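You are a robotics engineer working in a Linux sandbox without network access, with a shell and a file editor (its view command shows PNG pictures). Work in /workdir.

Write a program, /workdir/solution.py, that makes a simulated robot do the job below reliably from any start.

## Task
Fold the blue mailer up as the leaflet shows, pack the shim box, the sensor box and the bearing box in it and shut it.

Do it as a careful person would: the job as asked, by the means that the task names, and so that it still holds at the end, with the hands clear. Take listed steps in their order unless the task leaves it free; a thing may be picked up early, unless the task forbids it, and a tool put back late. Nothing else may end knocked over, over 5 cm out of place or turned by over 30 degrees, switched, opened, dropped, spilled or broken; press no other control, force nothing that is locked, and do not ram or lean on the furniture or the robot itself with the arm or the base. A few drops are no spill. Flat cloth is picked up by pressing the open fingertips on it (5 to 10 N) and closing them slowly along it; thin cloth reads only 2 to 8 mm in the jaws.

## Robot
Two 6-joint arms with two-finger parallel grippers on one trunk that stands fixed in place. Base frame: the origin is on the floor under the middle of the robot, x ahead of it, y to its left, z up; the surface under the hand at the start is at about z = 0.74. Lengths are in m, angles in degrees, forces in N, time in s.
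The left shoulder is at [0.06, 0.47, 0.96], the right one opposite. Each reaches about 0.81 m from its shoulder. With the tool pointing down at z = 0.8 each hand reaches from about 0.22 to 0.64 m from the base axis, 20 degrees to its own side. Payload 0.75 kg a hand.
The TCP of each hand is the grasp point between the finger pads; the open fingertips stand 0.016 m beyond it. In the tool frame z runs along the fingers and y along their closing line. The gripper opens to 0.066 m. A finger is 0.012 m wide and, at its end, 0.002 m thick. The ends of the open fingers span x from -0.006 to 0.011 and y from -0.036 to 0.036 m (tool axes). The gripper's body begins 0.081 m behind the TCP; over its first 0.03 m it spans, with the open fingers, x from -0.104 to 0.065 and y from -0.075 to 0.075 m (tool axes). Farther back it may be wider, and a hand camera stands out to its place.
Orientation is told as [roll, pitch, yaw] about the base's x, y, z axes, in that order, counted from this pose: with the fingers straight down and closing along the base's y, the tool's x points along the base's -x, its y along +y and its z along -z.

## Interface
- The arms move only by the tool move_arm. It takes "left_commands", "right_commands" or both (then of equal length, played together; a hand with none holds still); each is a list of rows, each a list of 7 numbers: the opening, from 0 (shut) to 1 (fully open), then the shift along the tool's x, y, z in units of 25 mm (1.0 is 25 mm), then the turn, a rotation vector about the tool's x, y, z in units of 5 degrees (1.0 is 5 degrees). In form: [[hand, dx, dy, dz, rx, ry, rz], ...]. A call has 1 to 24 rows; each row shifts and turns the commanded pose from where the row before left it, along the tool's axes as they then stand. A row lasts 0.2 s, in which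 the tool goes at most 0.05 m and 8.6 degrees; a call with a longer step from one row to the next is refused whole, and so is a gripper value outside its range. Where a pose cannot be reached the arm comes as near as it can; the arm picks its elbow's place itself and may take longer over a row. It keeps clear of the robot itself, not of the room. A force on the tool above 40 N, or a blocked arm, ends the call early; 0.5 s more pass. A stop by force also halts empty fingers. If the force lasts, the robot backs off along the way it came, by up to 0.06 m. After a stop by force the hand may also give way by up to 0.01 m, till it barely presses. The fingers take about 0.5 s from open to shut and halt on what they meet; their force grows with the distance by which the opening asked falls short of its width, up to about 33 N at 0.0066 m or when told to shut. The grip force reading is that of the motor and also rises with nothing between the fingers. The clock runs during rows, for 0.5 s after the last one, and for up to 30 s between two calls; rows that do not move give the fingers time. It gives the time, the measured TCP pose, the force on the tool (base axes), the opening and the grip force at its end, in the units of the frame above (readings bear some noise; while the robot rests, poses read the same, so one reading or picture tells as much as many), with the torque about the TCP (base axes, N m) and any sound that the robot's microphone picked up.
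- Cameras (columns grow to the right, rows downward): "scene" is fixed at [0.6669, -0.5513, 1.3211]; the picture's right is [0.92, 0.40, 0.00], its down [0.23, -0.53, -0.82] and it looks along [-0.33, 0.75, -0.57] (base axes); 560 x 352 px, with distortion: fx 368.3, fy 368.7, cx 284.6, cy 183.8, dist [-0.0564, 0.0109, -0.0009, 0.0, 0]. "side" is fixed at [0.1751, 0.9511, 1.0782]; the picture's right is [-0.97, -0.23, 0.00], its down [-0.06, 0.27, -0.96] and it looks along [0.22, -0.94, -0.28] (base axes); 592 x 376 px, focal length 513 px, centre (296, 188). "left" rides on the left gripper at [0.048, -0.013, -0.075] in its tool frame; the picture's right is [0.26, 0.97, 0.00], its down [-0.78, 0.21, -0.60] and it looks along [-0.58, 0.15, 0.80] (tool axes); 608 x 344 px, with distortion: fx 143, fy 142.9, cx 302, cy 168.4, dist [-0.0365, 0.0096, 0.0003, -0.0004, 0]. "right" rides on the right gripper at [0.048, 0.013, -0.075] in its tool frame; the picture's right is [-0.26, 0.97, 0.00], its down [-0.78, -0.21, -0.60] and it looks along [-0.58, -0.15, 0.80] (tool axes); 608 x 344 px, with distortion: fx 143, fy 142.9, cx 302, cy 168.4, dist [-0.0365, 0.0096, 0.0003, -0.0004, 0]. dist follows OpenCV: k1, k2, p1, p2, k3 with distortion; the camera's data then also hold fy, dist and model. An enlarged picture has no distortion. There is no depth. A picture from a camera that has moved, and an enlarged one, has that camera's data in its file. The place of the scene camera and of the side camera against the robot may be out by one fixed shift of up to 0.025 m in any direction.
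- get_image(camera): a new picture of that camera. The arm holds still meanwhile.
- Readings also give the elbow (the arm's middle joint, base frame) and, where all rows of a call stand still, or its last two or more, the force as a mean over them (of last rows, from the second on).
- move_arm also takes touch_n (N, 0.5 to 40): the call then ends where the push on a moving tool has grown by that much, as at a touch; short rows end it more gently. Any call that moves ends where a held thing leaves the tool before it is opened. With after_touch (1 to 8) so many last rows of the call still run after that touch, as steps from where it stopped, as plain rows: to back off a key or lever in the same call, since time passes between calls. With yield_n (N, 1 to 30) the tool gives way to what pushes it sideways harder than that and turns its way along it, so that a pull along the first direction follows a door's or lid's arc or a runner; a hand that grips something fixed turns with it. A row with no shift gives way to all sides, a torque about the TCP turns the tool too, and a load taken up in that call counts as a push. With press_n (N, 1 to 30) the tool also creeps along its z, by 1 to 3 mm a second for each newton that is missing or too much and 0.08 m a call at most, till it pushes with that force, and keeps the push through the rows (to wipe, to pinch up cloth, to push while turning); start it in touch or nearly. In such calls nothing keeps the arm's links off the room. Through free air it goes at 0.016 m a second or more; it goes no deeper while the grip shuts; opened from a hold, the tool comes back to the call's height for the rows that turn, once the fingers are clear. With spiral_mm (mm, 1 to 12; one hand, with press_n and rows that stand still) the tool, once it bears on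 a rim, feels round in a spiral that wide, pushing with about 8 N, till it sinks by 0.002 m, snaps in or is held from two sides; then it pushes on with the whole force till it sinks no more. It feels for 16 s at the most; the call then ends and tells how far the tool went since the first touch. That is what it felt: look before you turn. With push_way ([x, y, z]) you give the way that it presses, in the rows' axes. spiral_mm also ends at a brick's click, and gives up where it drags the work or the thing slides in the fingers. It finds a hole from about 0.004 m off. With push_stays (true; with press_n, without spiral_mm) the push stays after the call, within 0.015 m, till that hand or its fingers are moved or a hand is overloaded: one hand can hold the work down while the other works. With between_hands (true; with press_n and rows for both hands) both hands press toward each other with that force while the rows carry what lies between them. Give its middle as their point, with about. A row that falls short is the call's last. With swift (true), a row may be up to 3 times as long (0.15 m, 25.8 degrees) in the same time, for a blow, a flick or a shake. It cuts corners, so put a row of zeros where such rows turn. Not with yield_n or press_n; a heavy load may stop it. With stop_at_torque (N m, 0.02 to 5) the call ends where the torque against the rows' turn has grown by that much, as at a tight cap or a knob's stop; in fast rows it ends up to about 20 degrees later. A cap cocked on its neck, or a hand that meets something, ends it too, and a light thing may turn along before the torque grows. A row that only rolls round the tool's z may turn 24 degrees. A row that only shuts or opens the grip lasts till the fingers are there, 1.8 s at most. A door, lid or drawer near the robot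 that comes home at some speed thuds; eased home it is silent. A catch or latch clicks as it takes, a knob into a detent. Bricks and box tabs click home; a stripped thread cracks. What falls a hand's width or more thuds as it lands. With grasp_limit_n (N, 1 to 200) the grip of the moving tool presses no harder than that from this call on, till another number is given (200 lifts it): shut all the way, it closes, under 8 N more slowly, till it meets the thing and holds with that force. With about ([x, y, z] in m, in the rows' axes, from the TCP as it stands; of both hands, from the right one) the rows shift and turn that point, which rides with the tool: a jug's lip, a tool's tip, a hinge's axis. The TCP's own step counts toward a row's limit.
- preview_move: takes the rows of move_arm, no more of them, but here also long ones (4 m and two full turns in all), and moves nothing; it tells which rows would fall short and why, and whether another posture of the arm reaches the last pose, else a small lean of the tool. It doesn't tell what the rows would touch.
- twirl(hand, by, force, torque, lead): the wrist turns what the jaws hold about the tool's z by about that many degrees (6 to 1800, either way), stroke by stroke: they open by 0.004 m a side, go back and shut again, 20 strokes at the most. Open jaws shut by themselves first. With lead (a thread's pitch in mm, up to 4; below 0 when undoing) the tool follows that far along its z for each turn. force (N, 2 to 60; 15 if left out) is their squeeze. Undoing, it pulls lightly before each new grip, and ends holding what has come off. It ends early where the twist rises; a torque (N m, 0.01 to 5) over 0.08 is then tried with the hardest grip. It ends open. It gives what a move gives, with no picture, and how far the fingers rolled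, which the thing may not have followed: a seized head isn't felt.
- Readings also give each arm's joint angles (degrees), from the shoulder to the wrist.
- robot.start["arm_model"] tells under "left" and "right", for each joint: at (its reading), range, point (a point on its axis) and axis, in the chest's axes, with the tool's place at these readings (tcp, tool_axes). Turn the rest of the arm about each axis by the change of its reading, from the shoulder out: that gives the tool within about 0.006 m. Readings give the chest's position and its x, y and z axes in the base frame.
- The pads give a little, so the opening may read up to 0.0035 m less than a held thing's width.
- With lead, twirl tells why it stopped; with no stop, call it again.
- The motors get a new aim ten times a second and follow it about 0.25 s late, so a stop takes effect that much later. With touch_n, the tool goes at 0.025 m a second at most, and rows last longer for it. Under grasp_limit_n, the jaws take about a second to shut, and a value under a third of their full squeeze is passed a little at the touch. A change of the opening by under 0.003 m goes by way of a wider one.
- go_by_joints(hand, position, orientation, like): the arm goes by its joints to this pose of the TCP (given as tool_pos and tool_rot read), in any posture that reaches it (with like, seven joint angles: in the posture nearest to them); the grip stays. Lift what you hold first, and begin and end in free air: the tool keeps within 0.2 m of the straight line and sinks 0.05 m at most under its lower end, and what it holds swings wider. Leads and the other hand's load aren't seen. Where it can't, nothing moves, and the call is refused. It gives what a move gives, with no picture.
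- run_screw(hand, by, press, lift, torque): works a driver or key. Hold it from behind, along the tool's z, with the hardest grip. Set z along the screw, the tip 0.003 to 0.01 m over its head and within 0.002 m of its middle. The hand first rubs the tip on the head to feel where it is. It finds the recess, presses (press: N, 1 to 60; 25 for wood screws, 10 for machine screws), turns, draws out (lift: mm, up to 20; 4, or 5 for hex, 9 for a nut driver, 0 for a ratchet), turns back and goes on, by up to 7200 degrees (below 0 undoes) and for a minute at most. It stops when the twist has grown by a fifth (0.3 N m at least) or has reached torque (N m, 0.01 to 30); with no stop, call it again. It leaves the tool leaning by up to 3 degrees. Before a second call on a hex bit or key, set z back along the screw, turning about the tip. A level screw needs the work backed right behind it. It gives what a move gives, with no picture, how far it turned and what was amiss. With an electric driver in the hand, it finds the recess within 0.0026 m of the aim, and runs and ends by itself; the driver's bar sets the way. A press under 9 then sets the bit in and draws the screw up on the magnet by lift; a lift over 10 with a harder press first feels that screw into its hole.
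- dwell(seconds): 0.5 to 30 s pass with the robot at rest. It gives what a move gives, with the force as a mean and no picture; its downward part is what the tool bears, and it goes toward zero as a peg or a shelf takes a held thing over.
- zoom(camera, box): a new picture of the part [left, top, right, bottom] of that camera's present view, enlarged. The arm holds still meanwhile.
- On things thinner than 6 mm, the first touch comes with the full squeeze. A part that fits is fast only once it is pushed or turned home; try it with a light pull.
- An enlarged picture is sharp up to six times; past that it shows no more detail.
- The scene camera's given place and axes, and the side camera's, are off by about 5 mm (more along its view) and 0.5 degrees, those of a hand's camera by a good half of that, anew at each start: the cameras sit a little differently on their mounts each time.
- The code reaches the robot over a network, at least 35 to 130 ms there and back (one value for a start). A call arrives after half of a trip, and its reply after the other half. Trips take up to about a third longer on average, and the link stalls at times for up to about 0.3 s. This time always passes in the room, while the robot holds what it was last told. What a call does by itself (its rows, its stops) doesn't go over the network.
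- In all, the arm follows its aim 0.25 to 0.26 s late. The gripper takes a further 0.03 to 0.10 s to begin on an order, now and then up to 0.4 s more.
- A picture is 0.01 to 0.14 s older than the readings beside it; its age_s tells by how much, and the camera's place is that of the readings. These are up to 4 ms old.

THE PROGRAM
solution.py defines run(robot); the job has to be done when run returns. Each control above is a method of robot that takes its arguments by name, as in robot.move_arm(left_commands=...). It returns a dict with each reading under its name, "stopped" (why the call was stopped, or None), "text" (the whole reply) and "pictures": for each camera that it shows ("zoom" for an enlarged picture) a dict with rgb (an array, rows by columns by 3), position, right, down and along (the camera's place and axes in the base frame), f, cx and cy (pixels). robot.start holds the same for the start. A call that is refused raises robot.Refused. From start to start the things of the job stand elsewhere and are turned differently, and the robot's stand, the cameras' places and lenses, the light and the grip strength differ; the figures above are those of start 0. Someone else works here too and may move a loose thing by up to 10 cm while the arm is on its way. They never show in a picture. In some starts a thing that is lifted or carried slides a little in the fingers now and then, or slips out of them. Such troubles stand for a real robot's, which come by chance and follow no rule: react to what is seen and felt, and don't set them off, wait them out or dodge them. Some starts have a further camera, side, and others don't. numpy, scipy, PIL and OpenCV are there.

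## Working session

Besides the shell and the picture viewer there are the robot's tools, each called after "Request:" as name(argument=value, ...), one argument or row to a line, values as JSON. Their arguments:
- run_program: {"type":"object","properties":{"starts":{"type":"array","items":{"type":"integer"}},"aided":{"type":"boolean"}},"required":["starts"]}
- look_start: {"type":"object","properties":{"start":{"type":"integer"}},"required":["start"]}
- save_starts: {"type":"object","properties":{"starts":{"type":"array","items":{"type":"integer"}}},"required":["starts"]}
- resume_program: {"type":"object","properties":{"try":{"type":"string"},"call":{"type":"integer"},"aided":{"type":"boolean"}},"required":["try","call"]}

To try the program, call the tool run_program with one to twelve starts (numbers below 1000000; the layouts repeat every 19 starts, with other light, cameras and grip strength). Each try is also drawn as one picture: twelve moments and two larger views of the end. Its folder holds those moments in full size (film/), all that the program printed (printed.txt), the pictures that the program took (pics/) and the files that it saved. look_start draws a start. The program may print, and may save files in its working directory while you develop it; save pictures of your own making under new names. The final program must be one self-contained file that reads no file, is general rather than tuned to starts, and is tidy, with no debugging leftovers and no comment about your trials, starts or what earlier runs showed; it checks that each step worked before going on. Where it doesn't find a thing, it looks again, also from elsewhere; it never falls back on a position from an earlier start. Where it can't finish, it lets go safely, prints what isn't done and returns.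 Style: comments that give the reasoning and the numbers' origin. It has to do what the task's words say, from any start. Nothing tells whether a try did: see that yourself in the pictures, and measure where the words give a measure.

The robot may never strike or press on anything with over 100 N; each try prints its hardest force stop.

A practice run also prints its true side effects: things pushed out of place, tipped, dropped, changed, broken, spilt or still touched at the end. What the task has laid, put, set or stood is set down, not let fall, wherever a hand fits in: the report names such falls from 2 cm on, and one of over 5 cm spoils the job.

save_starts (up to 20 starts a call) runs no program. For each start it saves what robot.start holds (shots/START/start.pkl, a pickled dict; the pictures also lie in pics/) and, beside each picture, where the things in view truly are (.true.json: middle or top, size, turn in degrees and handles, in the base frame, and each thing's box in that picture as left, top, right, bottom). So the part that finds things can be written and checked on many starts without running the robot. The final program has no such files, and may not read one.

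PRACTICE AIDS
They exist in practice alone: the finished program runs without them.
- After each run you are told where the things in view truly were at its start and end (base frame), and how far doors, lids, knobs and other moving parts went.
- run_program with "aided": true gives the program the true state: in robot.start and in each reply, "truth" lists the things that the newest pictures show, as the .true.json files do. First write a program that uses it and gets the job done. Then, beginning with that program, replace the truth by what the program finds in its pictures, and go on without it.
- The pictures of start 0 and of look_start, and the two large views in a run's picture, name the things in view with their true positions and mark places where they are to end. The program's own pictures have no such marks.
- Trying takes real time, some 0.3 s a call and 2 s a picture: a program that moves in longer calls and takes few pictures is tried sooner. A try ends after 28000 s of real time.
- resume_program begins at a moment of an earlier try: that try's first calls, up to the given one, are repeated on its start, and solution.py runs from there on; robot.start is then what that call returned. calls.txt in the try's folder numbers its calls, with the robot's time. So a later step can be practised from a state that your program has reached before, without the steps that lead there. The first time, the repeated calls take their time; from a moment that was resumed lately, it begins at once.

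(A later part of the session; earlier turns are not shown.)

Request:
run_program(
  starts=[1],
  aided=true,
)

```text
start 1: the program ran to its end; ended at 2 s after 10 calls; force stops 0; side effects: none; picture: runs/002_start1/film.png
truly, at the start (base frame, m): blue mailer middle [0.298, -0.024, 0.741], turned -61.0 degrees; shim box middle [0.337, 0.45, 0.748], turned 135.0 degrees; blue mailer inside top [0.301, -0.022, 0.743], turned -61.0 degrees; sensor box middle [0.496, 0.313, 0.748], turned 99.0 degrees; bearing box middle [0.226, -0.379, 0.748], turned 143.0 degrees; blue mailer left lid wing middle [0.407, 0.16, 0.741], turned to 0.0 degrees (shut 90.0, open 0.0); blue mailer left back ear middle [0.323, 0.121, 0.741], turned to 0.0 degrees (shut 90.0, open 0.0); blue mailer right outer wall middle [0.36, -0.138, 0.741], turned to -0.0 degrees (shut 90.0, open 0.0); blue mailer right wall top middle [0.379, -0.173, 0.741], turned to 0.0 degrees (shut 90.0, open 0.0); blue mailer right front ear middle [0.272, -0.169, 0.741], turned to -0.0 degrees (shut 90.0, open 0.0); blue mailer right back ear middle [0.433, -0.081, 0.741], turned to 0.0 degrees (shut 90.0, open 0.0); blue mailer left inner wall middle [0.198, 0.16, 0.741], turned to 0.0 degrees (shut 90.0, open 0.0); blue mailer right inner wall middle [0.398, -0.207, 0.741], turned to 0.0 degrees (shut 90.0, open 0.0); blue mailer front wall middle [0.216, -0.068, 0.741], turned to -0.0 degrees (shut 90.0, open 0.0); blue mailer left wall top middle [0.216, 0.125, 0.741], turned to 0.0 degrees (shut 90.0, open 0.0); blue mailer back wall middle [0.379, 0.021, 0.741], turned to -0.0 degrees (shut 90.0, open 0.0)
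truly, at the end (base frame, m): blue mailer middle [0.298, -0.024, 0.741], turned -61.0 degrees; shim box middle [0.337, 0.45, 0.748], turned 135.0 degrees; blue mailer inside top [0.301, -0.022, 0.743], turned -61.0 degrees; sensor box middle [0.496, 0.313, 0.748], turned 99.0 degrees; bearing box middle [0.226, -0.379, 0.748], turned 143.0 degrees; blue mailer right outer wall middle [0.36, -0.138, 0.741], turned to -0.0 degrees (shut 90.0, open 0.0); blue mailer right wall top middle [0.379, -0.173, 0.741], turned to 0.0 degrees (shut 90.0, open 0.0); blue mailer right front ear middle [0.272, -0.169, 0.741], turned to -0.0 degrees (shut 90.0, open 0.0); blue mailer left lid wing middle [0.407, 0.16, 0.741], turned to 0.0 degrees (shut 90.0, open 0.0); blue mailer right back ear middle [0.433, -0.081, 0.741], turned to 0.0 degrees (shut 90.0, open 0.0); blue mailer right inner wall middle [0.398, -0.207, 0.741], turned to 0.0 degrees (shut 90.0, open 0.0); blue mailer front wall middle [0.216, -0.068, 0.741], turned to -0.0 degrees (shut 90.0, open 0.0); blue mailer left back ear middle [0.323, 0.121, 0.741], turned to 0.0 degrees (shut 90.0, open 0.0); blue mailer back wall middle [0.379, 0.021, 0.741], turned to -0.0 degrees (shut 90.0, open 0.0); blue mailer left inner wall middle [0.198, 0.16, 0.741], turned to 0.0 degrees (shut 90.0, open 0.0); blue mailer left wall top middle [0.216, 0.125, 0.741], turned to 0.0 degrees (shut 90.0, open 0.0)
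truly, parts that move: blue mailer left lid wing turns from 90 (shut) to 0 (open) degrees: 0 at the start, 0 to 0 on the way, 0 at the end; blue mailer left back ear turns from 90 (shut) to 0 (open) degrees: 0 at the start, 0 to 0 on the way, 0 at the end; blue mailer right outer wall turns from 90 (shut) to 0 (open) degrees: -0 at the start, -0 to -0 on the way, -0 at the end; blue mailer right wall top turns from 90 (shut) to 0 (open) degrees: 0 at the start, 0 to 0 on the way, 0 at the end; blue mailer right front ear turns from 90 (shut) to 0 (open) degrees: -0 at the start, -0 to -0 on the way, -0 at the end; blue mailer right back ear turns from 90 (shut) to 0 (open) degrees: 0 at the start, 0 to 0 on the way, 0 at the end; blue mailer left inner wall turns from 90 (shut) to 0 (open) degrees: 0 at the start, 0 to 0 on the way, 0 at the end; blue mailer right inner wall turns from 90 (shut) to 0 (open) degrees: 0 at the start, 0 to 0 on the way, 0 at the end
7], "yaw": 99.0, "tilt": 0, "foot_top_z": [0.74, 0.757]}, {"name": "bearing box", "centre": [0.226, -0.379, 0.748], "size": [0.075, 0.05, 0.016], "yaw": 143.0, "tilt": 0, "foot_top_z": [0.74, 0.756]}, {"name": "blue mailer right outer wall", "centre": [0.36, -0.138, 0.741], "moves": "turns", "axis": [-0.88, -0.48, 0.0], "pivot": [0.342, -0.106, 0.741], "now": -0.0, "shut_open": [90.0, 0.0]}, {"name": "blue mailer right wall top", "centre": [0.379, -0.173, 0.741], "moves": "turns", "axis": [-0.88, -0.48, 0.0], "pivot": [0.377, -0.17, 0.741], "now": 0.0, "shut_open": [90.0, 0.0]}, {"name": "blue mailer right front ear", "centre": [0.272, -0.169, 0.741], "handles": [[0.285, -0.184, 0.741]], "moves": "turns", "axis": [-0.88, -0.48, 0.0], "pivot": [0.258, -0.147, 0.741], "now": -0.0, "shut_open": [90.0, 0.0]}, {"name":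 "blue mailer left lid wing", "centre": [0.407, 0.16, 0.741], "handles": [[0.402, 0.191, 0.741]], "moves": "turns", "axis": [0.88, 0.48, 0.0], "pivot": [0.419, 0.136, 0.741], "now": 0.0, "shut_open": [90.0, 0.0]}, {"name": "blue mailer right back ear", "centre": [0.433, -0.081, 0.741], "handles": [[0.439, -0.1, 0.741]], "moves": "turns", "axis": [-0.88, -0.48, 0.0], "pivot": [0.423, -0.058, 0.741], "now": 0.0, "shut_open": [90.0, 0.0]}, {"name": "blue mailer right inner wall", "centre": [0.398, -0.207, 0.741], "handles": [[0.411, -0.232, 0.741]], "moves": "turns", "axis": [-0.88, -0.48, 0.0], "pivot": [0.38, -0.176, 0.741], "now": 0.0, "shut_open": [90.0, 0.0]}, {"name": "blue mailer front wall", "centre": [0.216, -0.068, 0.741], "moves": "turns", "axis": [-0.48, 0.88, 0.0], "pivot": [0.248, -0.051, 0.741], "now": -0.0, "shut_open": [90.0, 0.0]}, {"name": "blue mailer left back ear", "centre": [0.323, 0.121, 0.741], "handles": [[0.31, 0.136, 0.741]], "moves": "turns", "axis": [0.88, 0.48, 0.0], "pivot": [0.337, 0.1, 0.741], "now": 0.0, "shut_open": [90.0, 0.0]}, {"name": "blue mailer back wall", "centre": [0.379, 0.021, 0.741], "moves": "turns", "axis": [0.48, -0.88, 0.0], "pivot": [0.347, 0.003, 0.741], "now": -0.0, "shut_open": [90.0, 0.0]}, {"name": "blue mailer left inner wall", "centre": [0.198, 0.16, 0.741], "handles": [[0.184, 0.185, 0.741]], "moves": "turns", "axis": [0.88, 0.48, 0.0], "pivot": [0.215, 0.128, 0.741], "now": 0.0, "shut_open": [90.0, 0.0]}, {"name": "blue mailer left wall top", "centre": [0.216, 0.125, 0.741], "moves": "turns", "axis": [0.88, 0.48, 0.0], "pivot": [0.218, 0.122, 0.741], "now": 0.0, "shut_open": [90.0, 0.0]}]
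```

```bash
cd /workdir; ls -R runs/002_start1; cut -c1-900 runs/002_start1/printed.txt; cat runs/002_start1/calls.txt
```

```text
runs/002_start1:
calls.txt
film
film.png
pics
printed.txt
solution.py

runs/002_start1/film:
00_0s.png
01_0s.png
02_0s.png
03_0s.png
04_0s.png
05_0s.png
06_2s.png
07_2s.png
08_2s.png
09_2s.png
10_2s.png
11_2s.png

runs/002_start1/pics:
000_left.json
000_left.png
000_right.json
000_right.png
000_scene.json
000_scene.png
000_side.json
000_side.png
001_zoom.json
001_zoom.png
002_zoom.json
002_zoom.png
003_zoom.json
003_zoom.png
004_zoom.json
004_zoom.png
005_zoom.json
005_zoom.png
006_zoom.json
006_zoom.png
007_zoom.json
007_zoom.png
008_zoom.json
008_zoom.png
009_left.json
009_left.png
['Refused', '_answer', '_n', 'start']
[{"name": "blue mailer", "centre": [0.298, -0.024, 0.741], "size": [0.186, 0.113, 0.003], "yaw": -61.0, "tilt": 0, "foot_top_z": [0.74, 0.743]}, {"name": "shim box", "centre": [0.337, 0.45, 0.748], "size": [0.09, 0.052, 0.016], "yaw": 135.0, "tilt": 0, "foot_top_z": [0.74, 0.756]}, {"name": "blue mailer inside", "top": [0.301, -0.022, 0.743], "size": [0.142, 0.086], "yaw": -61.0}, {"name": "sensor box", "centre": [0.496, 0.313, 0.748], "size": [0.1, 0.046, 0.017], "yaw": 99.0, "tilt": 0, "foot_top_z": [0.74, 0.757]}, {"name": "bearing box", "centre": [0.226, -0.379, 0.748], "size": [0.075, 0.05, 0.016], "yaw": 143.0, "tilt": 0, "foot_top_z": [0.74, 0.756]}, {"name": "blue mailer left lid wing", "centre": [0.407, 0.16, 0.741], "handles": [[0.402, 0.191, 0.741]], "moves": "turns", "axis": [0.88, 0.48, 0.0], "pivot": [0.419, 0.136, 0.741], "now": 0.0, "shut_open": [90.0, 0.0]}, {"name": "bl
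1.79 times; it has an f, cx and cy of its own
{'position': array([ 0.1194, -0.781 ,  1.3946]), 'right': array([ 0.9759, -0.2181,  0.    ]), 'down': array([-0.1279, -0.5722, -0.8101]), 'along': array([ 0.1767,  0.7906, -0.5863]), 'f': 663.2, 'cx': 10.6, 'cy': 227.9, 'age_s': 0.059} (350, 560, 3)
taken
clock: 1.5
left_tool_pos: [0.3652, 0.2809, 1.0205]
left_tool_rot: [0.9, 1.5, -0.3]
left_wrist_force: [0.7, -0.3, -5.1]
left_wrist_torque: [-0.04, -0.22, -0.01]
left_finger_gap: 0.066
left_grip_force: 0.1
left_joint angles: [31.8, 1.5, 0.0, 95.8, 0.1, 84.4, 31.4]
left_elbow: [0.1169, 0.4341, 1.2583]
right_tool_pos: [0.3327, -0.1169, 1.0345]
right_tool_rot: [-0.7, 0.5, 0.2]
right_wrist_force: [-1.3, -3.0, -1.1]
right_wrist_torque: [0.11, -0.03, 0.04]
right_finger_gap: 0.066
right_grip_force: 0.1
right_joint angles: [52.3, 18.0, 0.0, 70.6, 0.0, 92.3, 52.1]
right_elbow: [0.1512, -0.3521, 1.2271]
left joints allow a turn about the tool's z of: [200.0, -140.0]
chest position: [0.0002, -0.0001, 0.9601]
chest axes: [[1.0, 0.0, 0.0], [0.0, 1.0, 0.0], [0.0, 0.0, 1.0]]
dict_keys(['stopped', 'text', 'clock', 'left_tool_pos', 'left_tool_rot', 'left_wrist_force', 'left_wrist_torque', 'left_finger_gap', 'left_grip_force', 'left_joint angles', 'left_elbow', 'right_tool_pos', 'right_tool_rot', 'right_wrist_force', 'right_wrist_torque', 'right_finger_gap', 'right_grip_force', 'right_joint angles', 'right_elbow', "left joints allow a turn about the tool's z of", 'chest position', 'chest axes', 'truth', 'pictures']) dict_keys([])
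[{"name": "blue mailer", "centre": [0.298, -0.024, 0.741], "size": [0.186, 0.113, 0.003], "yaw": -61.0, "tilt": 0, "foot_top_z": [0.74, 0.743]}, {"name": "shim box", "centre": [0.337, 0.45, 0.748], "size": [0.09, 0.052, 0.016], "yaw": 135.0, "tilt": 0, "foot_top_z": [0.74, 0.756]}, {"name": "blue mailer inside", "top": [0.301, -0.022, 0.743], "size": [0.142, 0.086], "yaw": -61.0}, {"name": "sensor box", "centre": [0.496, 0.313, 0.748], "size": [0.1, 0.046, 0.017], "yaw": 99.0, "tilt": 0, "foot_top_z": [0.74, 0.757]}, {"name": "bearing box", "centre": [0.226, -0.379, 0.748], "size": [0.075, 0.05, 0.016], "yaw": 143.0, "tilt": 0, "foot_top_z": [0.74, 0.756]}, {"name": "blue mailer right outer wall", "centre": [0.36, -0.138, 0.741], "moves": "turns", "axis": [-0.88, -0.48, 0.0], "pivot": [0.342, -0.106, 0.741], "now": -0.0, "shut_open": [90.0, 0.0]}, {"name": "blue mailer right wall top", "
1 0.1 s zoom
2 0.1 s zoom
3 0.2 s zoom
4 0.2 s zoom
5 0.3 s zoom
6 0.3 s zoom
7 0.4 s zoom
8 0.5 s zoom
9 0.5 s get_image
10 1.5 s move_arm
```

```bash
cd /workdir; python3 -c "
import cv2,numpy as np
ims=[cv2.resize(cv2.imread(f'runs/002_start1/pics/00{i}_zoom.png'),(840,525),interpolation=cv2.INTER_CUBIC) for i in range(1,9)]
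cv2.imwrite('v/a.png',np.vstack([np.hstack(ims[i*2:i*2+2]) for i in range(4)]))
"
```

```text
(no output)
```

View /workdir/v/a.png

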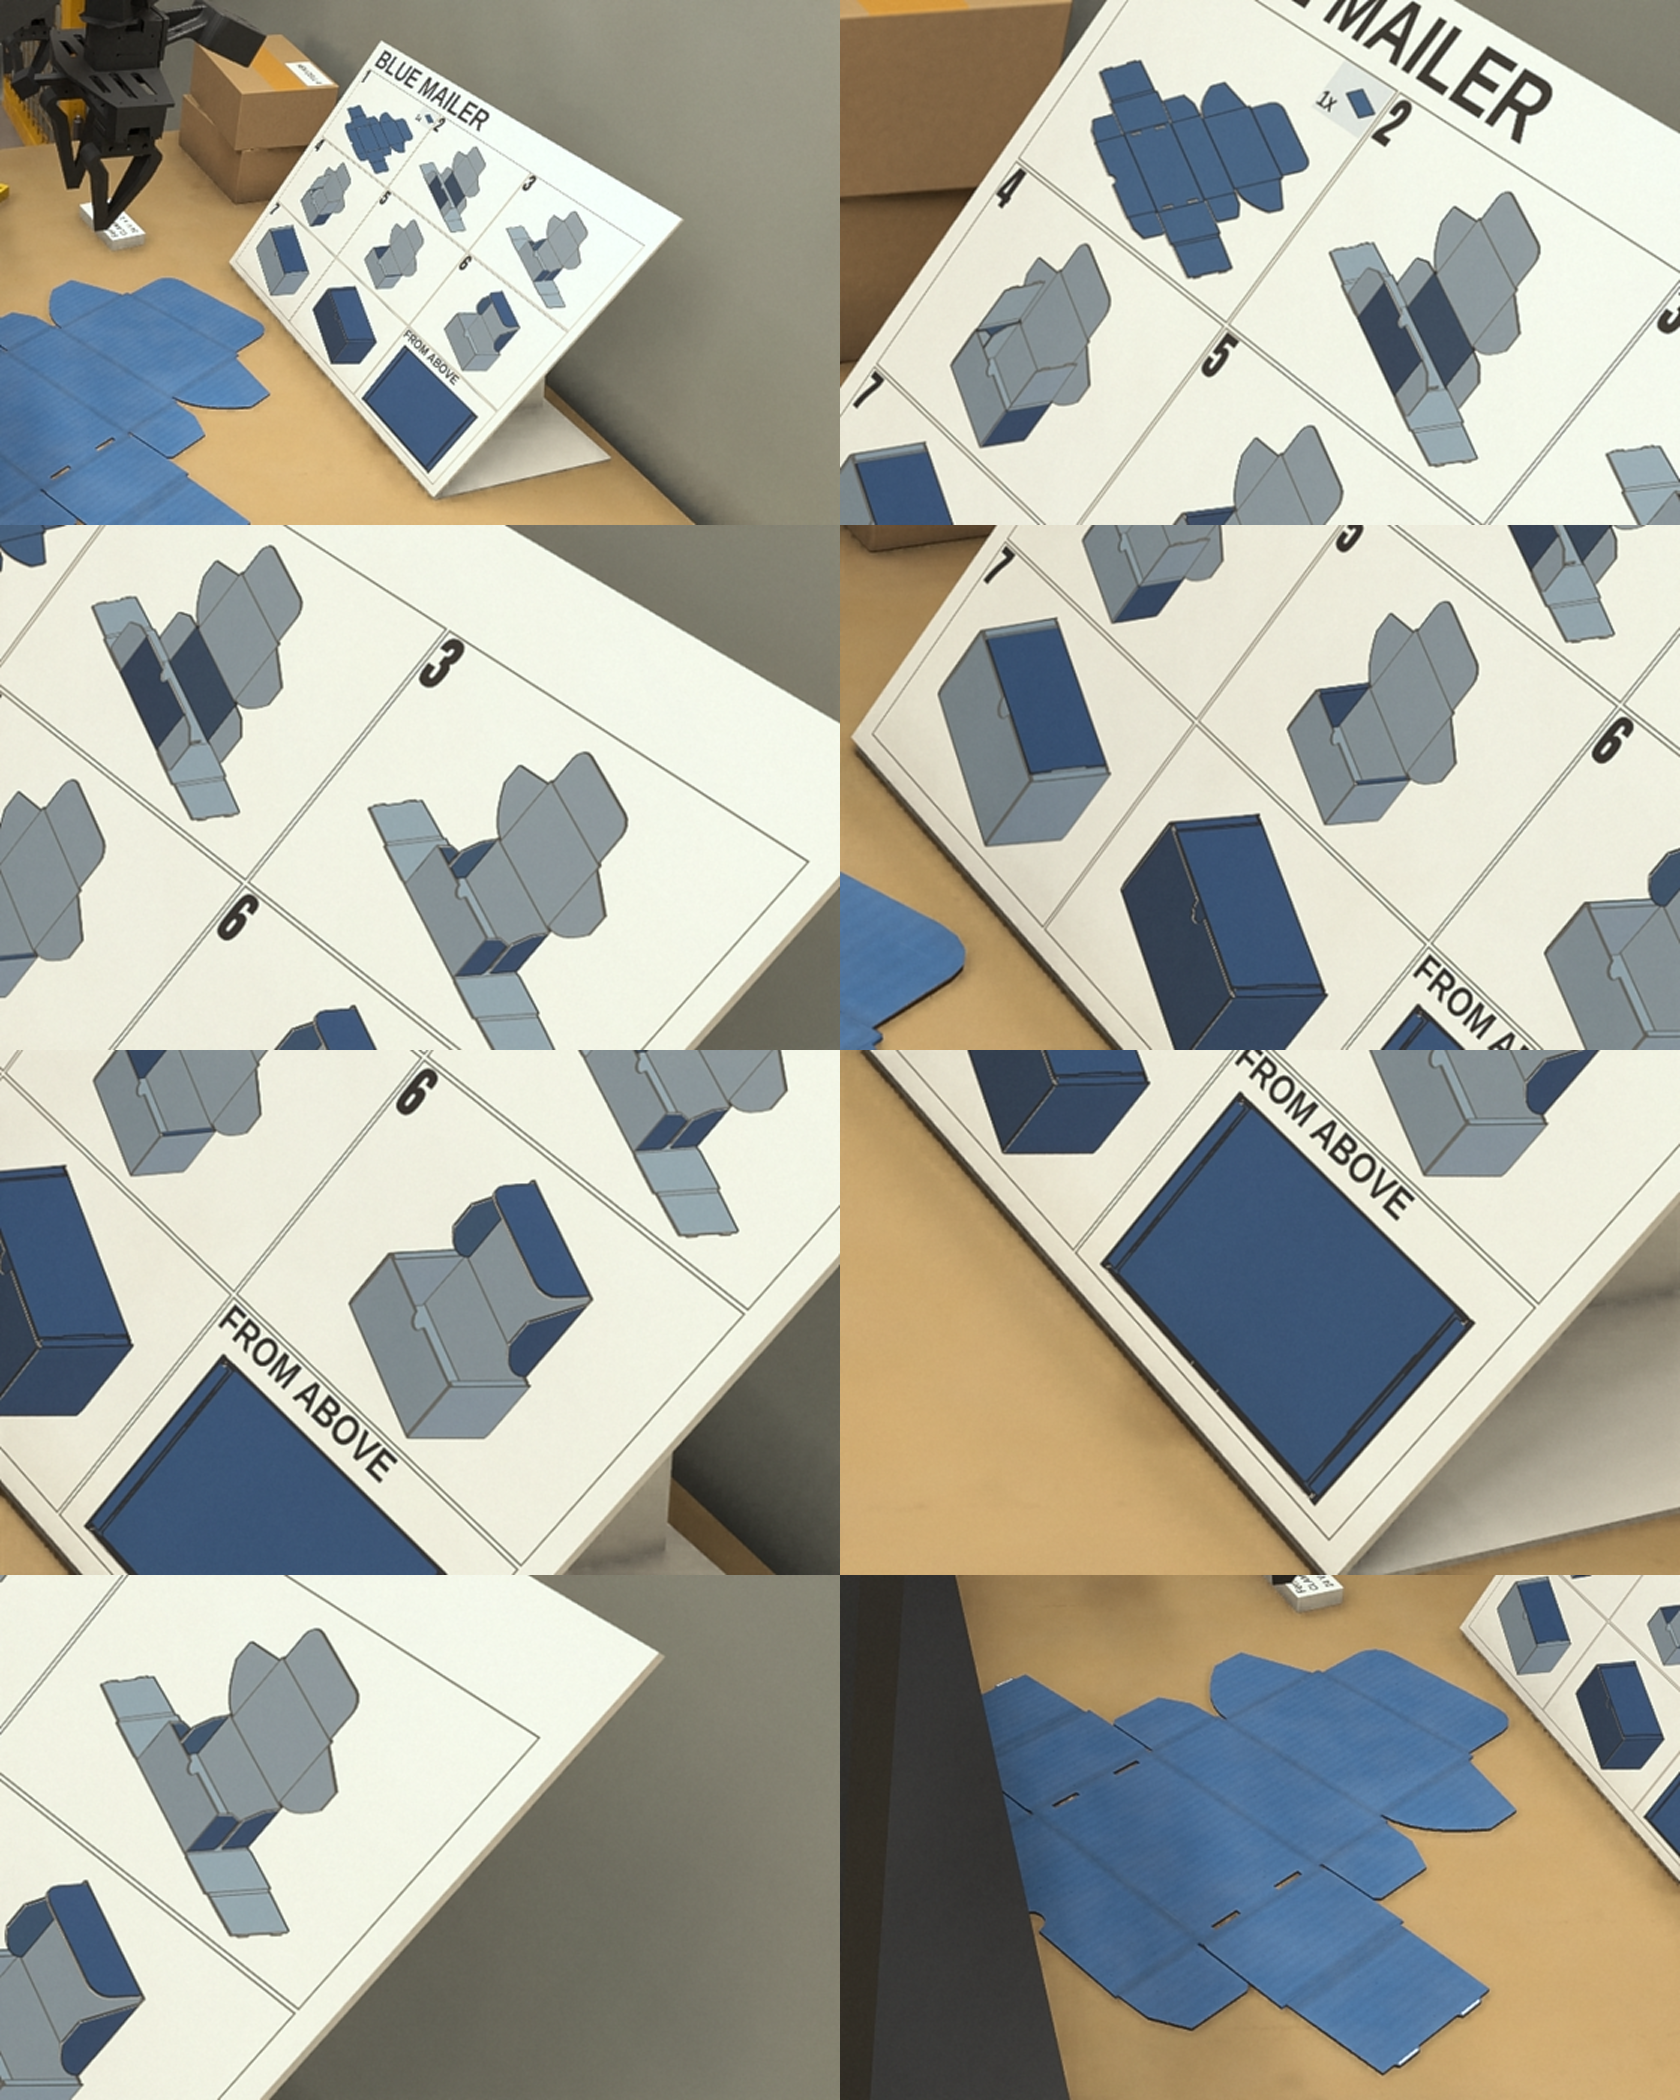

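View /workdir/runs/002_start1/film.png

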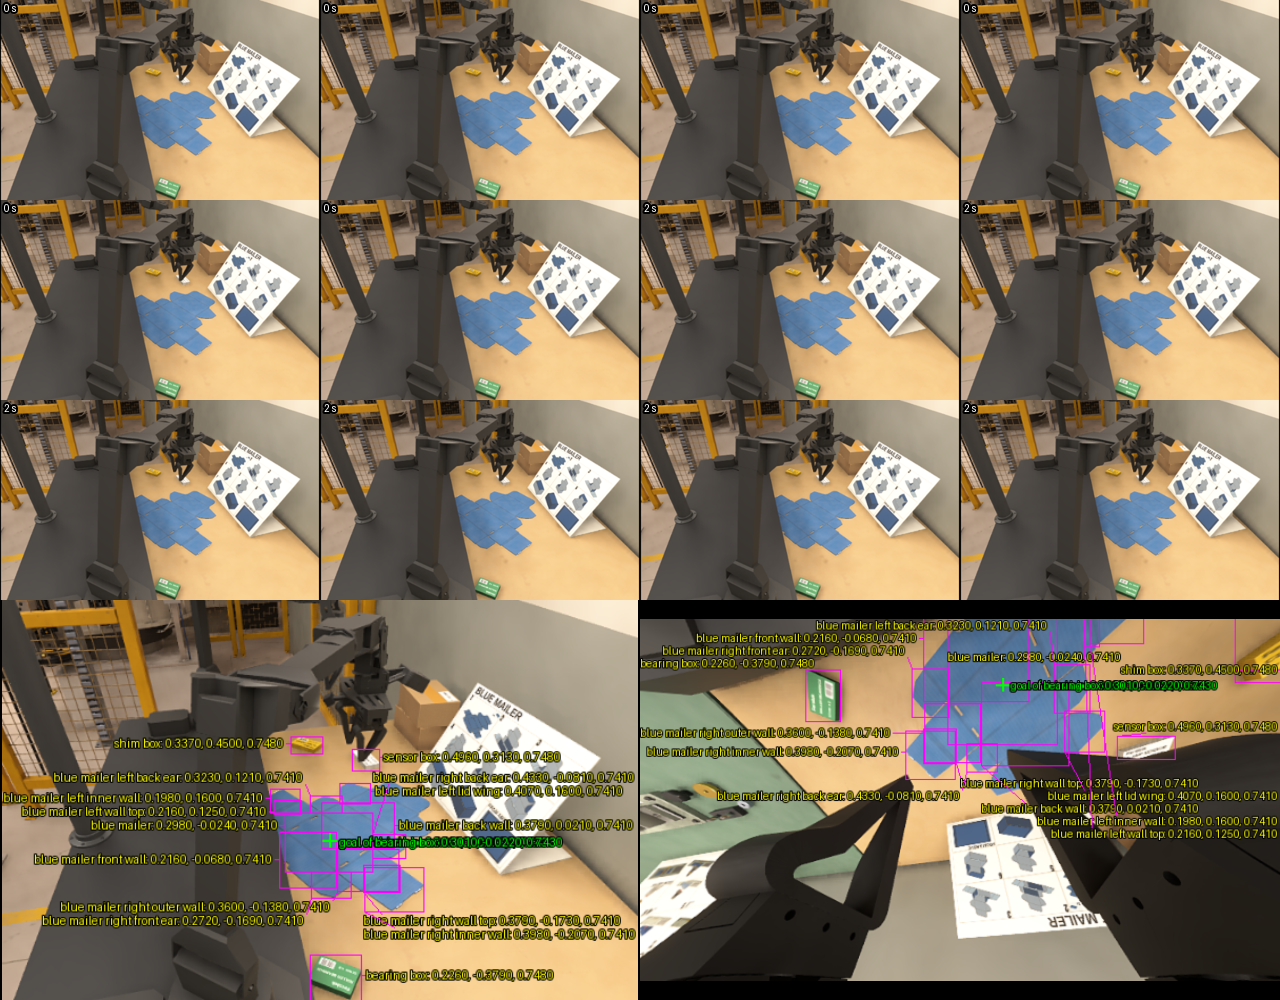

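```bash
cd /workdir
cat > solution.py <<'EOF'
import numpy as np, json, time, os, sys
def run(robot):
    print(os.getcwd(), sys.version, os.cpu_count())
    def show(tag,r):
        print(tag, r['clock'], r['stopped'], r['left_tool_pos'], r['left_tool_rot'], r['left_wrist_force'], r['left_joint angles'], round(time.time()-t0,1))
    t0=time.time()
    show('s',robot.start)
    for i in range(3): show('zero',robot.move_arm(left_commands=[[1,0,0,0,0,0,0]]*2))
    for i in range(6): show('up2',robot.move_arm(left_commands=[[1,0,0,-0.08,0,0,0]]))
    for i in range(8): show('dn2',robot.move_arm(left_commands=[[1,0,0,0.08,0,0,0]]))
    for i in range(6): show('x2',robot.move_arm(left_commands=[[1,0.08,0,0,0,0,0]]))
    for i in range(6): show('y2',robot.move_arm(left_commands=[[1,0,0.08,0,0,0,0]]))
    show('long',robot.move_arm(left_commands=[[1,0,0,0.2,0,0,0]]*24))
    show('dwell',robot.dwell(seconds=2))
    print(robot.preview_move(left_commands=[[1,0,0,2,0,0,0],[1,-20,0,0,0,0,0]])['text'])
    robot.zoom(camera='side',box=[100,60,360,300])
    show('pic',robot.move_arm(left_commands=[[1,0,0,0,0,0,4.5]]*4))
    robot.zoom(camera='side',box=[100,60,360,300])
    r=robot.move_arm(left_commands=[[0,0,0,0,0,0,0]]*4)
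    show('pic',r)
    robot.zoom(camera='side',box=[100,60,360,300])
    robot.get_image(camera='left')
    show('pic',robot.dwell(seconds=0.5))
EOF
```

```text
(no output)
```

Request:
run_program(
  starts=[0],
)

```text
start 0: the program ran to its end; ended at 35 s after 39 calls; force stops 0; side effects: none; picture: runs/003_start0/film.png
truly, at the start (base frame, m): blue mailer middle [0.278, 0.151, 0.741], turned -111.0 degrees; shim box middle [0.313, 0.445, 0.748], turned -25.0 degrees; blue mailer inside top [0.282, 0.15, 0.743], turned -111.0 degrees; sensor box middle [0.457, 0.401, 0.748], turned 153.0 degrees; bearing box middle [0.5, -0.195, 0.748], turned -167.0 degrees; blue mailer right outer wall middle [0.232, 0.03, 0.741], turned to -0.0 degrees (shut 90.0, open 0.0); blue mailer right back ear middle [0.323, 0.011, 0.741], turned to 0.0 degrees (shut 90.0, open 0.0); blue mailer right wall top middle [0.218, -0.008, 0.741], turned to 0.0 degrees (shut 90.0, open 0.0); blue mailer back wall middle [0.365, 0.118, 0.741], turned to -0.0 degrees (shut 90.0, open 0.0); blue mailer right inner wall middle [0.204, -0.044, 0.741], turned to 0.0 degrees (shut 90.0, open 0.0); blue mailer right front ear middle [0.151, 0.076, 0.741], turned to -0.0 degrees (shut 90.0, open 0.0); blue mailer left inner wall middle [0.352, 0.347, 0.741], turned to 0.0 degrees (shut 90.0, open 0.0); blue mailer right lid wing middle [0.411, -0.016, 0.741], turned to 0.0 degrees (shut 90.0, open 0.0); blue mailer left wall top middle [0.338, 0.31, 0.741], turned to 0.0 degrees (shut 90.0, open 0.0); blue mailer front wall middle [0.191, 0.184, 0.741], turned to -0.0 degrees (shut 90.0, open 0.0); blue mailer lid middle [0.45, 0.086, 0.741], turned to -0.0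 degrees (shut 90.0, open 0.0)
truly, at the end (base frame, m): blue mailer middle [0.278, 0.151, 0.741], turned -111.0 degrees; shim box middle [0.313, 0.445, 0.748], turned -25.0 degrees; blue mailer inside top [0.282, 0.15, 0.743], turned -111.0 degrees; sensor box middle [0.457, 0.401, 0.748], turned 153.0 degrees; bearing box middle [0.5, -0.195, 0.748], turned -167.0 degrees; blue mailer left inner wall middle [0.352, 0.347, 0.741], turned to 0.0 degrees (shut 90.0, open 0.0); blue mailer left wall top middle [0.338, 0.31, 0.741], turned to 0.0 degrees (shut 90.0, open 0.0); blue mailer left outer wall middle [0.324, 0.273, 0.741], turned to -0.0 degrees (shut 90.0, open 0.0); blue mailer right outer wall middle [0.232, 0.03, 0.741], turned to -0.0 degrees (shut 90.0, open 0.0); blue mailer right back ear middle [0.323, 0.011, 0.741], turned to 0.0 degrees (shut 90.0, open 0.0); blue mailer left front ear middle [0.233, 0.291, 0.741], turned to -0.0 degrees (shut 90.0, open 0.0); blue mailer right wall top middle [0.218, -0.008, 0.741], turned to 0.0 degrees (shut 90.0, open 0.0); blue mailer back wall middle [0.365, 0.118, 0.741], turned to -0.0 degrees (shut 90.0, open 0.0); blue mailer right inner wall middle [0.204, -0.044, 0.741], turned to 0.0 degrees (shut 90.0, open 0.0); blue mailer left back ear middle [0.405, 0.226, 0.741], turned to 0.0 degrees (shut 90.0, open 0.0); blue mailer right front ear middle [0.151, 0.076, 0.741], turned to -0.0 degrees (shut 90.0, open 0.0)
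truly, parts that move: blue mailer right outer wall turns from 90 (shut) to 0 (open) degrees: -0 at the start, -0 to -0 on the way, -0 at the end; blue mailer right back ear turns from 90 (shut) to 0 (open) degrees: 0 at the start, 0 to 0 on the way, 0 at the end; blue mailer right wall top turns from 90 (shut) to 0 (open) degrees: 0 at the start, 0 to 0 on the way, 0 at the end; blue mailer back wall turns from 90 (shut) to 0 (open) degrees: -0 at the start, -0 to -0 on the way, -0 at the end; blue mailer right inner wall turns from 90 (shut) to 0 (open) degrees: 0 at the start, 0 to 0 on the way, 0 at the end; blue mailer right front ear turns from 90 (shut) to 0 (open) degrees: -0 at the start, -0 to -0 on the way, -0 at the end; blue mailer left inner wall turns from 90 (shut) to 0 (open) degrees: 0 at the start, 0 to 0 on the way, 0 at the end; blue mailer right lid wing turns from 90 (shut) to 0 (open) degrees: 0 at the start, 0 to 0 on the way, 0 at the end
.362, 0.4203, 0.9748] [0.1, 0.6, -0.1] [2.9, 0.3, 3.4] [9.4, -7.1, 0.0, 114.7, 0.0, 73.0, 9.3] 12.2
dn2 12.7 None [0.3617, 0.4202, 0.9732] [0.1, 0.5, -0.1] [1.5, 0.6, 2.5] [9.4, -7.1, 0.0, 115.0, 0.0, 72.6, 9.3] 12.9
dn2 13.5 None [0.3617, 0.4202, 0.9712] [0.1, 0.3, -0.1] [1.7, -0.1, 3.7] [9.4, -7.1, 0.0, 115.3, 0.0, 72.1, 9.3] 13.7
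x2 14.2 None [0.3599, 0.4205, 0.9695] [0.1, 0.7, -0.1] [2.9, -1.6, 2.1] [9.4, -7.1, 0.0, 115.7, 0.0, 72.1, 9.3] 14.4
x2 15.0 None [0.3577, 0.4207, 0.9669] [0.2, 1.0, -0.1] [6.4, -1.0, 2.3] [9.4, -7.1, 0.0, 116.2, 0.0, 72.0, 9.3] 15.1
x2 15.8 None [0.3561, 0.4201, 0.9662] [0.2, 1.2, -0.1] [7.8, -1.5, 1.6] [9.6, -7.2, 0.0, 116.5, 0.0, 71.9, 9.5] 15.9
x2 16.5 None [0.3549, 0.4203, 0.9671] [0.2, 1.0, -0.1] [8.3, 0.0, 0.4] [9.6, -7.6, 0.0, 116.8, 0.0, 71.9, 9.5] 17.1
x2 17.3 None [0.3527, 0.4206, 0.9668] [0.2, 1.1, -0.1] [7.5, -2.0, -0.5] [9.6, -7.9, 0.0, 117.2, 0.0, 71.9, 9.5] 17.8
x2 18.0 None [0.3504, 0.4204, 0.9661] [0.3, 1.2, -0.1] [8.6, -2.0, 0.5] [9.7, -8.2, 0.0, 117.6, 0.0, 71.9, 9.6] 18.5
y2 18.8 None [0.3502, 0.4209, 0.9666] [0.2, 1.1, 0.0] [8.1, -1.2, 0.5] [9.6, -8.4, 0.0, 117.7, 0.0, 71.9, 9.6] 19.1
y2 19.6 None [0.3502, 0.4228, 0.9667] [0.2, 1.1, 0.0] [8.0, -1.1, 0.4] [9.3, -8.4, 0.0, 117.7, 0.0, 71.9, 9.2] 19.9
y2 20.3 None [0.3496, 0.4244, 0.967] [0.2, 1.1, 0.0] [7.8, -1.4, 0.3] [9.0, -8.6, 0.0, 117.9, 0.0, 71.9, 8.9] 20.7
y2 21.1 None [0.3501, 0.4273, 0.9669] [0.2, 1.1, 0.0] [6.8, -1.5, -0.4] [8.4, -8.6, 0.0, 117.9, 0.0, 71.9, 8.3] 21.4
y2 21.8 None [0.3503, 0.4292, 0.9668] [0.2, 1.1, 0.0] [5.8, -1.9, -0.7] [8.0, -8.6, 0.0, 117.9, 0.0, 71.9, 8.0] 22.6
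y2 22.6 None [0.3504, 0.4309, 0.9668] [0.2, 1.1, 0.0] [6.8, -1.9, -0.4] [7.7, -8.6, 0.0, 117.9, 0.0, 71.9, 7.6] 23.1
long 27.9 None [0.3498, 0.432, 0.8533] [0.1, 0.2, 0.0] [0.8, -0.5, 3.6] [7.5, 2.6, 0.0, 130.2, 0.0, 47.5, 7.5] 27.8
dwell 30.5 None [0.3493, 0.4321, 0.8529] [0.1, 0.3, 0.0] [0.3, 0.3, 3.3] [7.5, 2.6, 0.0, 130.3, -0.1, 47.4, 7.5] 30.3
left hand would fall short: row 2 (row 2: joint 2 at its end (1 is at the shoulder); short by 0.19 m and 0.0 degrees; no clear posture reaches the last pose from here)
pic 32.0 None [0.3495, 0.432, 0.8517] [-0.3, 0.0, -90.0] [0.8, -0.4, 2.7] [7.5, 2.8, 0.0, 130.3, 0.0, 47.1, -82.6] 33.0
pic 33.9 None [0.3491, 0.4323, 0.8504] [-0.4, 0.1, -90.0] [3.2, -0.3, 1.4] [7.5, 3.0, 0.0, 130.5, -0.1, 46.9, -82.5] 35.1
pic 35.0 None [0.349, 0.4324, 0.8503] [-0.4, 0.1, -90.0] [2.6, -0.2, 1.8] [7.5, 3.0, 0.0, 130.5, -0.1, 46.9, -82.5] 37.8
```

```bash
cd /workdir; head -22 runs/003_start0/printed.txt; ls runs/003_start0/pics; python3 -c "
import cv2,numpy as np,glob
fs=sorted(glob.glob('runs/003_start0/pics/*zoom.png'))
ims=[cv2.imread(f) for f in fs]
print([i.shape for i in ims])
l=cv2.imread(sorted(glob.glob('runs/003_start0/pics/*left.png'))[-1])
ims.append(cv2.resize(l,ims[0].shape[1::-1]))
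cv2.imwrite('v/a.png',cv2.resize(np.vstack([np.hstack(ims[:2]),np.hstack(ims[2:])]),None,fx=1.4,fy=1.4))
"
```

```text
/workdir/runs/003_start0 3.13.15 (main, Aug  5 2026, 12:25:43) [GCC 15.3.0] 2
s 0.0 None [0.3604, 0.4206, 0.9724] [0.2, 0.8, -0.1] [0.2, 0.0, 0.0] [9.4, -7.1, 0.0, 115.1, -0.1, 72.8, 9.3] 0.0
zero 1.0 None [0.3604, 0.4205, 0.9724] [0.1, 0.8, -0.1] [-1.8, -0.4, -0.7] [9.4, -7.0, 0.0, 115.1, 0.0, 72.8, 9.3] 0.8
zero 1.9 None [0.3604, 0.4205, 0.9725] [0.1, 0.8, -0.1] [-2.3, 0.9, -0.6] [9.4, -7.0, 0.0, 115.1, 0.0, 72.8, 9.3] 1.5
zero 2.9 None [0.3604, 0.4205, 0.9725] [0.1, 0.8, -0.1] [-1.2, 0.7, -0.2] [9.4, -7.0, 0.0, 115.1, 0.0, 72.8, 9.2] 2.4
up2 3.6 None [0.3597, 0.4206, 0.9725] [0.2, 1.1, -0.1] [-4.0, 0.5, -1.6] [9.4, -7.0, 0.0, 115.1, 0.0, 73.1, 9.2] 3.1
up2 4.4 None [0.3591, 0.4205, 0.9728] [0.2, 1.3, -0.1] [-2.6, 0.0, -3.5] [9.4, -7.0, 0.0, 115.0, 0.0, 73.4, 9.2] 3.8
up2 5.2 None [0.3589, 0.4204, 0.9734] [0.2, 1.4, -0.1] [-1.7, 0.3, -4.1] [9.4, -7.0, 0.0, 114.9, 0.0, 73.7, 9.2] 4.6
up2 5.9 None [0.3586, 0.4208, 0.9746] [0.3, 1.6, -0.1] [-0.5, 1.0, -4.3] [9.4, -7.0, 0.0, 114.7, 0.0, 74.0, 9.3] 6.0
up2 6.7 None [0.3595, 0.4204, 0.9774] [0.3, 1.6, -0.1] [-0.8, 0.4, -4.0] [9.4, -7.1, 0.0, 114.1, 0.0, 74.6, 9.3] 6.5
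up2 7.4 None [0.3595, 0.4207, 0.9784] [0.3, 1.7, -0.1] [-0.1, 0.0, -4.7] [9.4, -7.1, 0.0, 113.9, 0.0, 74.9, 9.3] 7.2
dn2 8.2 None [0.3595, 0.4206, 0.9787] [0.3, 1.7, -0.1] [1.8, 0.4, -1.0] [9.4, -7.1, 0.0, 113.9, 0.0, 74.9, 9.3] 7.8
dn2 8.9 None [0.3605, 0.4204, 0.9788] [0.2, 1.3, -0.1] [2.9, -0.2, -0.6] [9.4, -7.1, 0.0, 113.9, 0.0, 74.6, 9.3] 8.6
dn2 9.7 None [0.3618, 0.4201, 0.9788] [0.2, 0.9, -0.1] [4.7, -1.3, 2.1] [9.4, -7.1, 0.0, 113.9, 0.0, 74.2, 9.3] 9.4
dn2 10.4 None [0.3619, 0.4201, 0.9772] [0.1, 0.7, -0.1] [4.6, -0.5, 2.9] [9.4, -7.1, 0.0, 114.1, 0.0, 73.8, 9.3] 10.1
dn2 11.2 None [0.362, 0.4201, 0.976] [0.1, 0.6, -0.1] [3.2, -0.7, 2.5] [9.4, -7.1, 0.0, 114.4, 0.0, 73.3, 9.3] 11.5
dn2 12.0 None [0.362, 0.4203, 0.9748] [0.1, 0.6, -0.1] [2.9, 0.3, 3.4] [9.4, -7.1, 0.0, 114.7, 0.0, 73.0, 9.3] 12.2
dn2 12.7 None [0.3617, 0.4202, 0.9732] [0.1, 0.5, -0.1] [1.5, 0.6, 2.5] [9.4, -7.1, 0.0, 115.0, 0.0, 72.6, 9.3] 12.9
dn2 13.5 None [0.3617, 0.4202, 0.9712] [0.1, 0.3, -0.1] [1.7, -0.1, 3.7] [9.4, -7.1, 0.0, 115.3, 0.0, 72.1, 9.3] 13.7
x2 14.2 None [0.3599, 0.4205, 0.9695] [0.1, 0.7, -0.1] [2.9, -1.6, 2.1] [9.4, -7.1, 0.0, 115.7, 0.0, 72.1, 9.3] 14.4
x2 15.0 None [0.3577, 0.4207, 0.9669] [0.2, 1.0, -0.1] [6.4, -1.0, 2.3] [9.4, -7.1, 0.0, 116.2, 0.0, 72.0, 9.3] 15.1
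x2 15.8 None [0.3561, 0.4201, 0.9662] [0.2, 1.2, -0.1] [7.8, -1.5, 1.6] [9.6, -7.2, 0.0, 116.5, 0.0, 71.9, 9.5] 15.9
000_left.json
000_left.png
000_right.json
000_right.png
000_scene.json
000_scene.png
000_side.json
000_side.png
038_zoom.json
038_zoom.png
040_zoom.json
040_zoom.png
043_zoom.json
043_zoom.png
044_left.json
044_left.png
[(376, 592, 3), (376, 592, 3), (376, 592, 3)]
```

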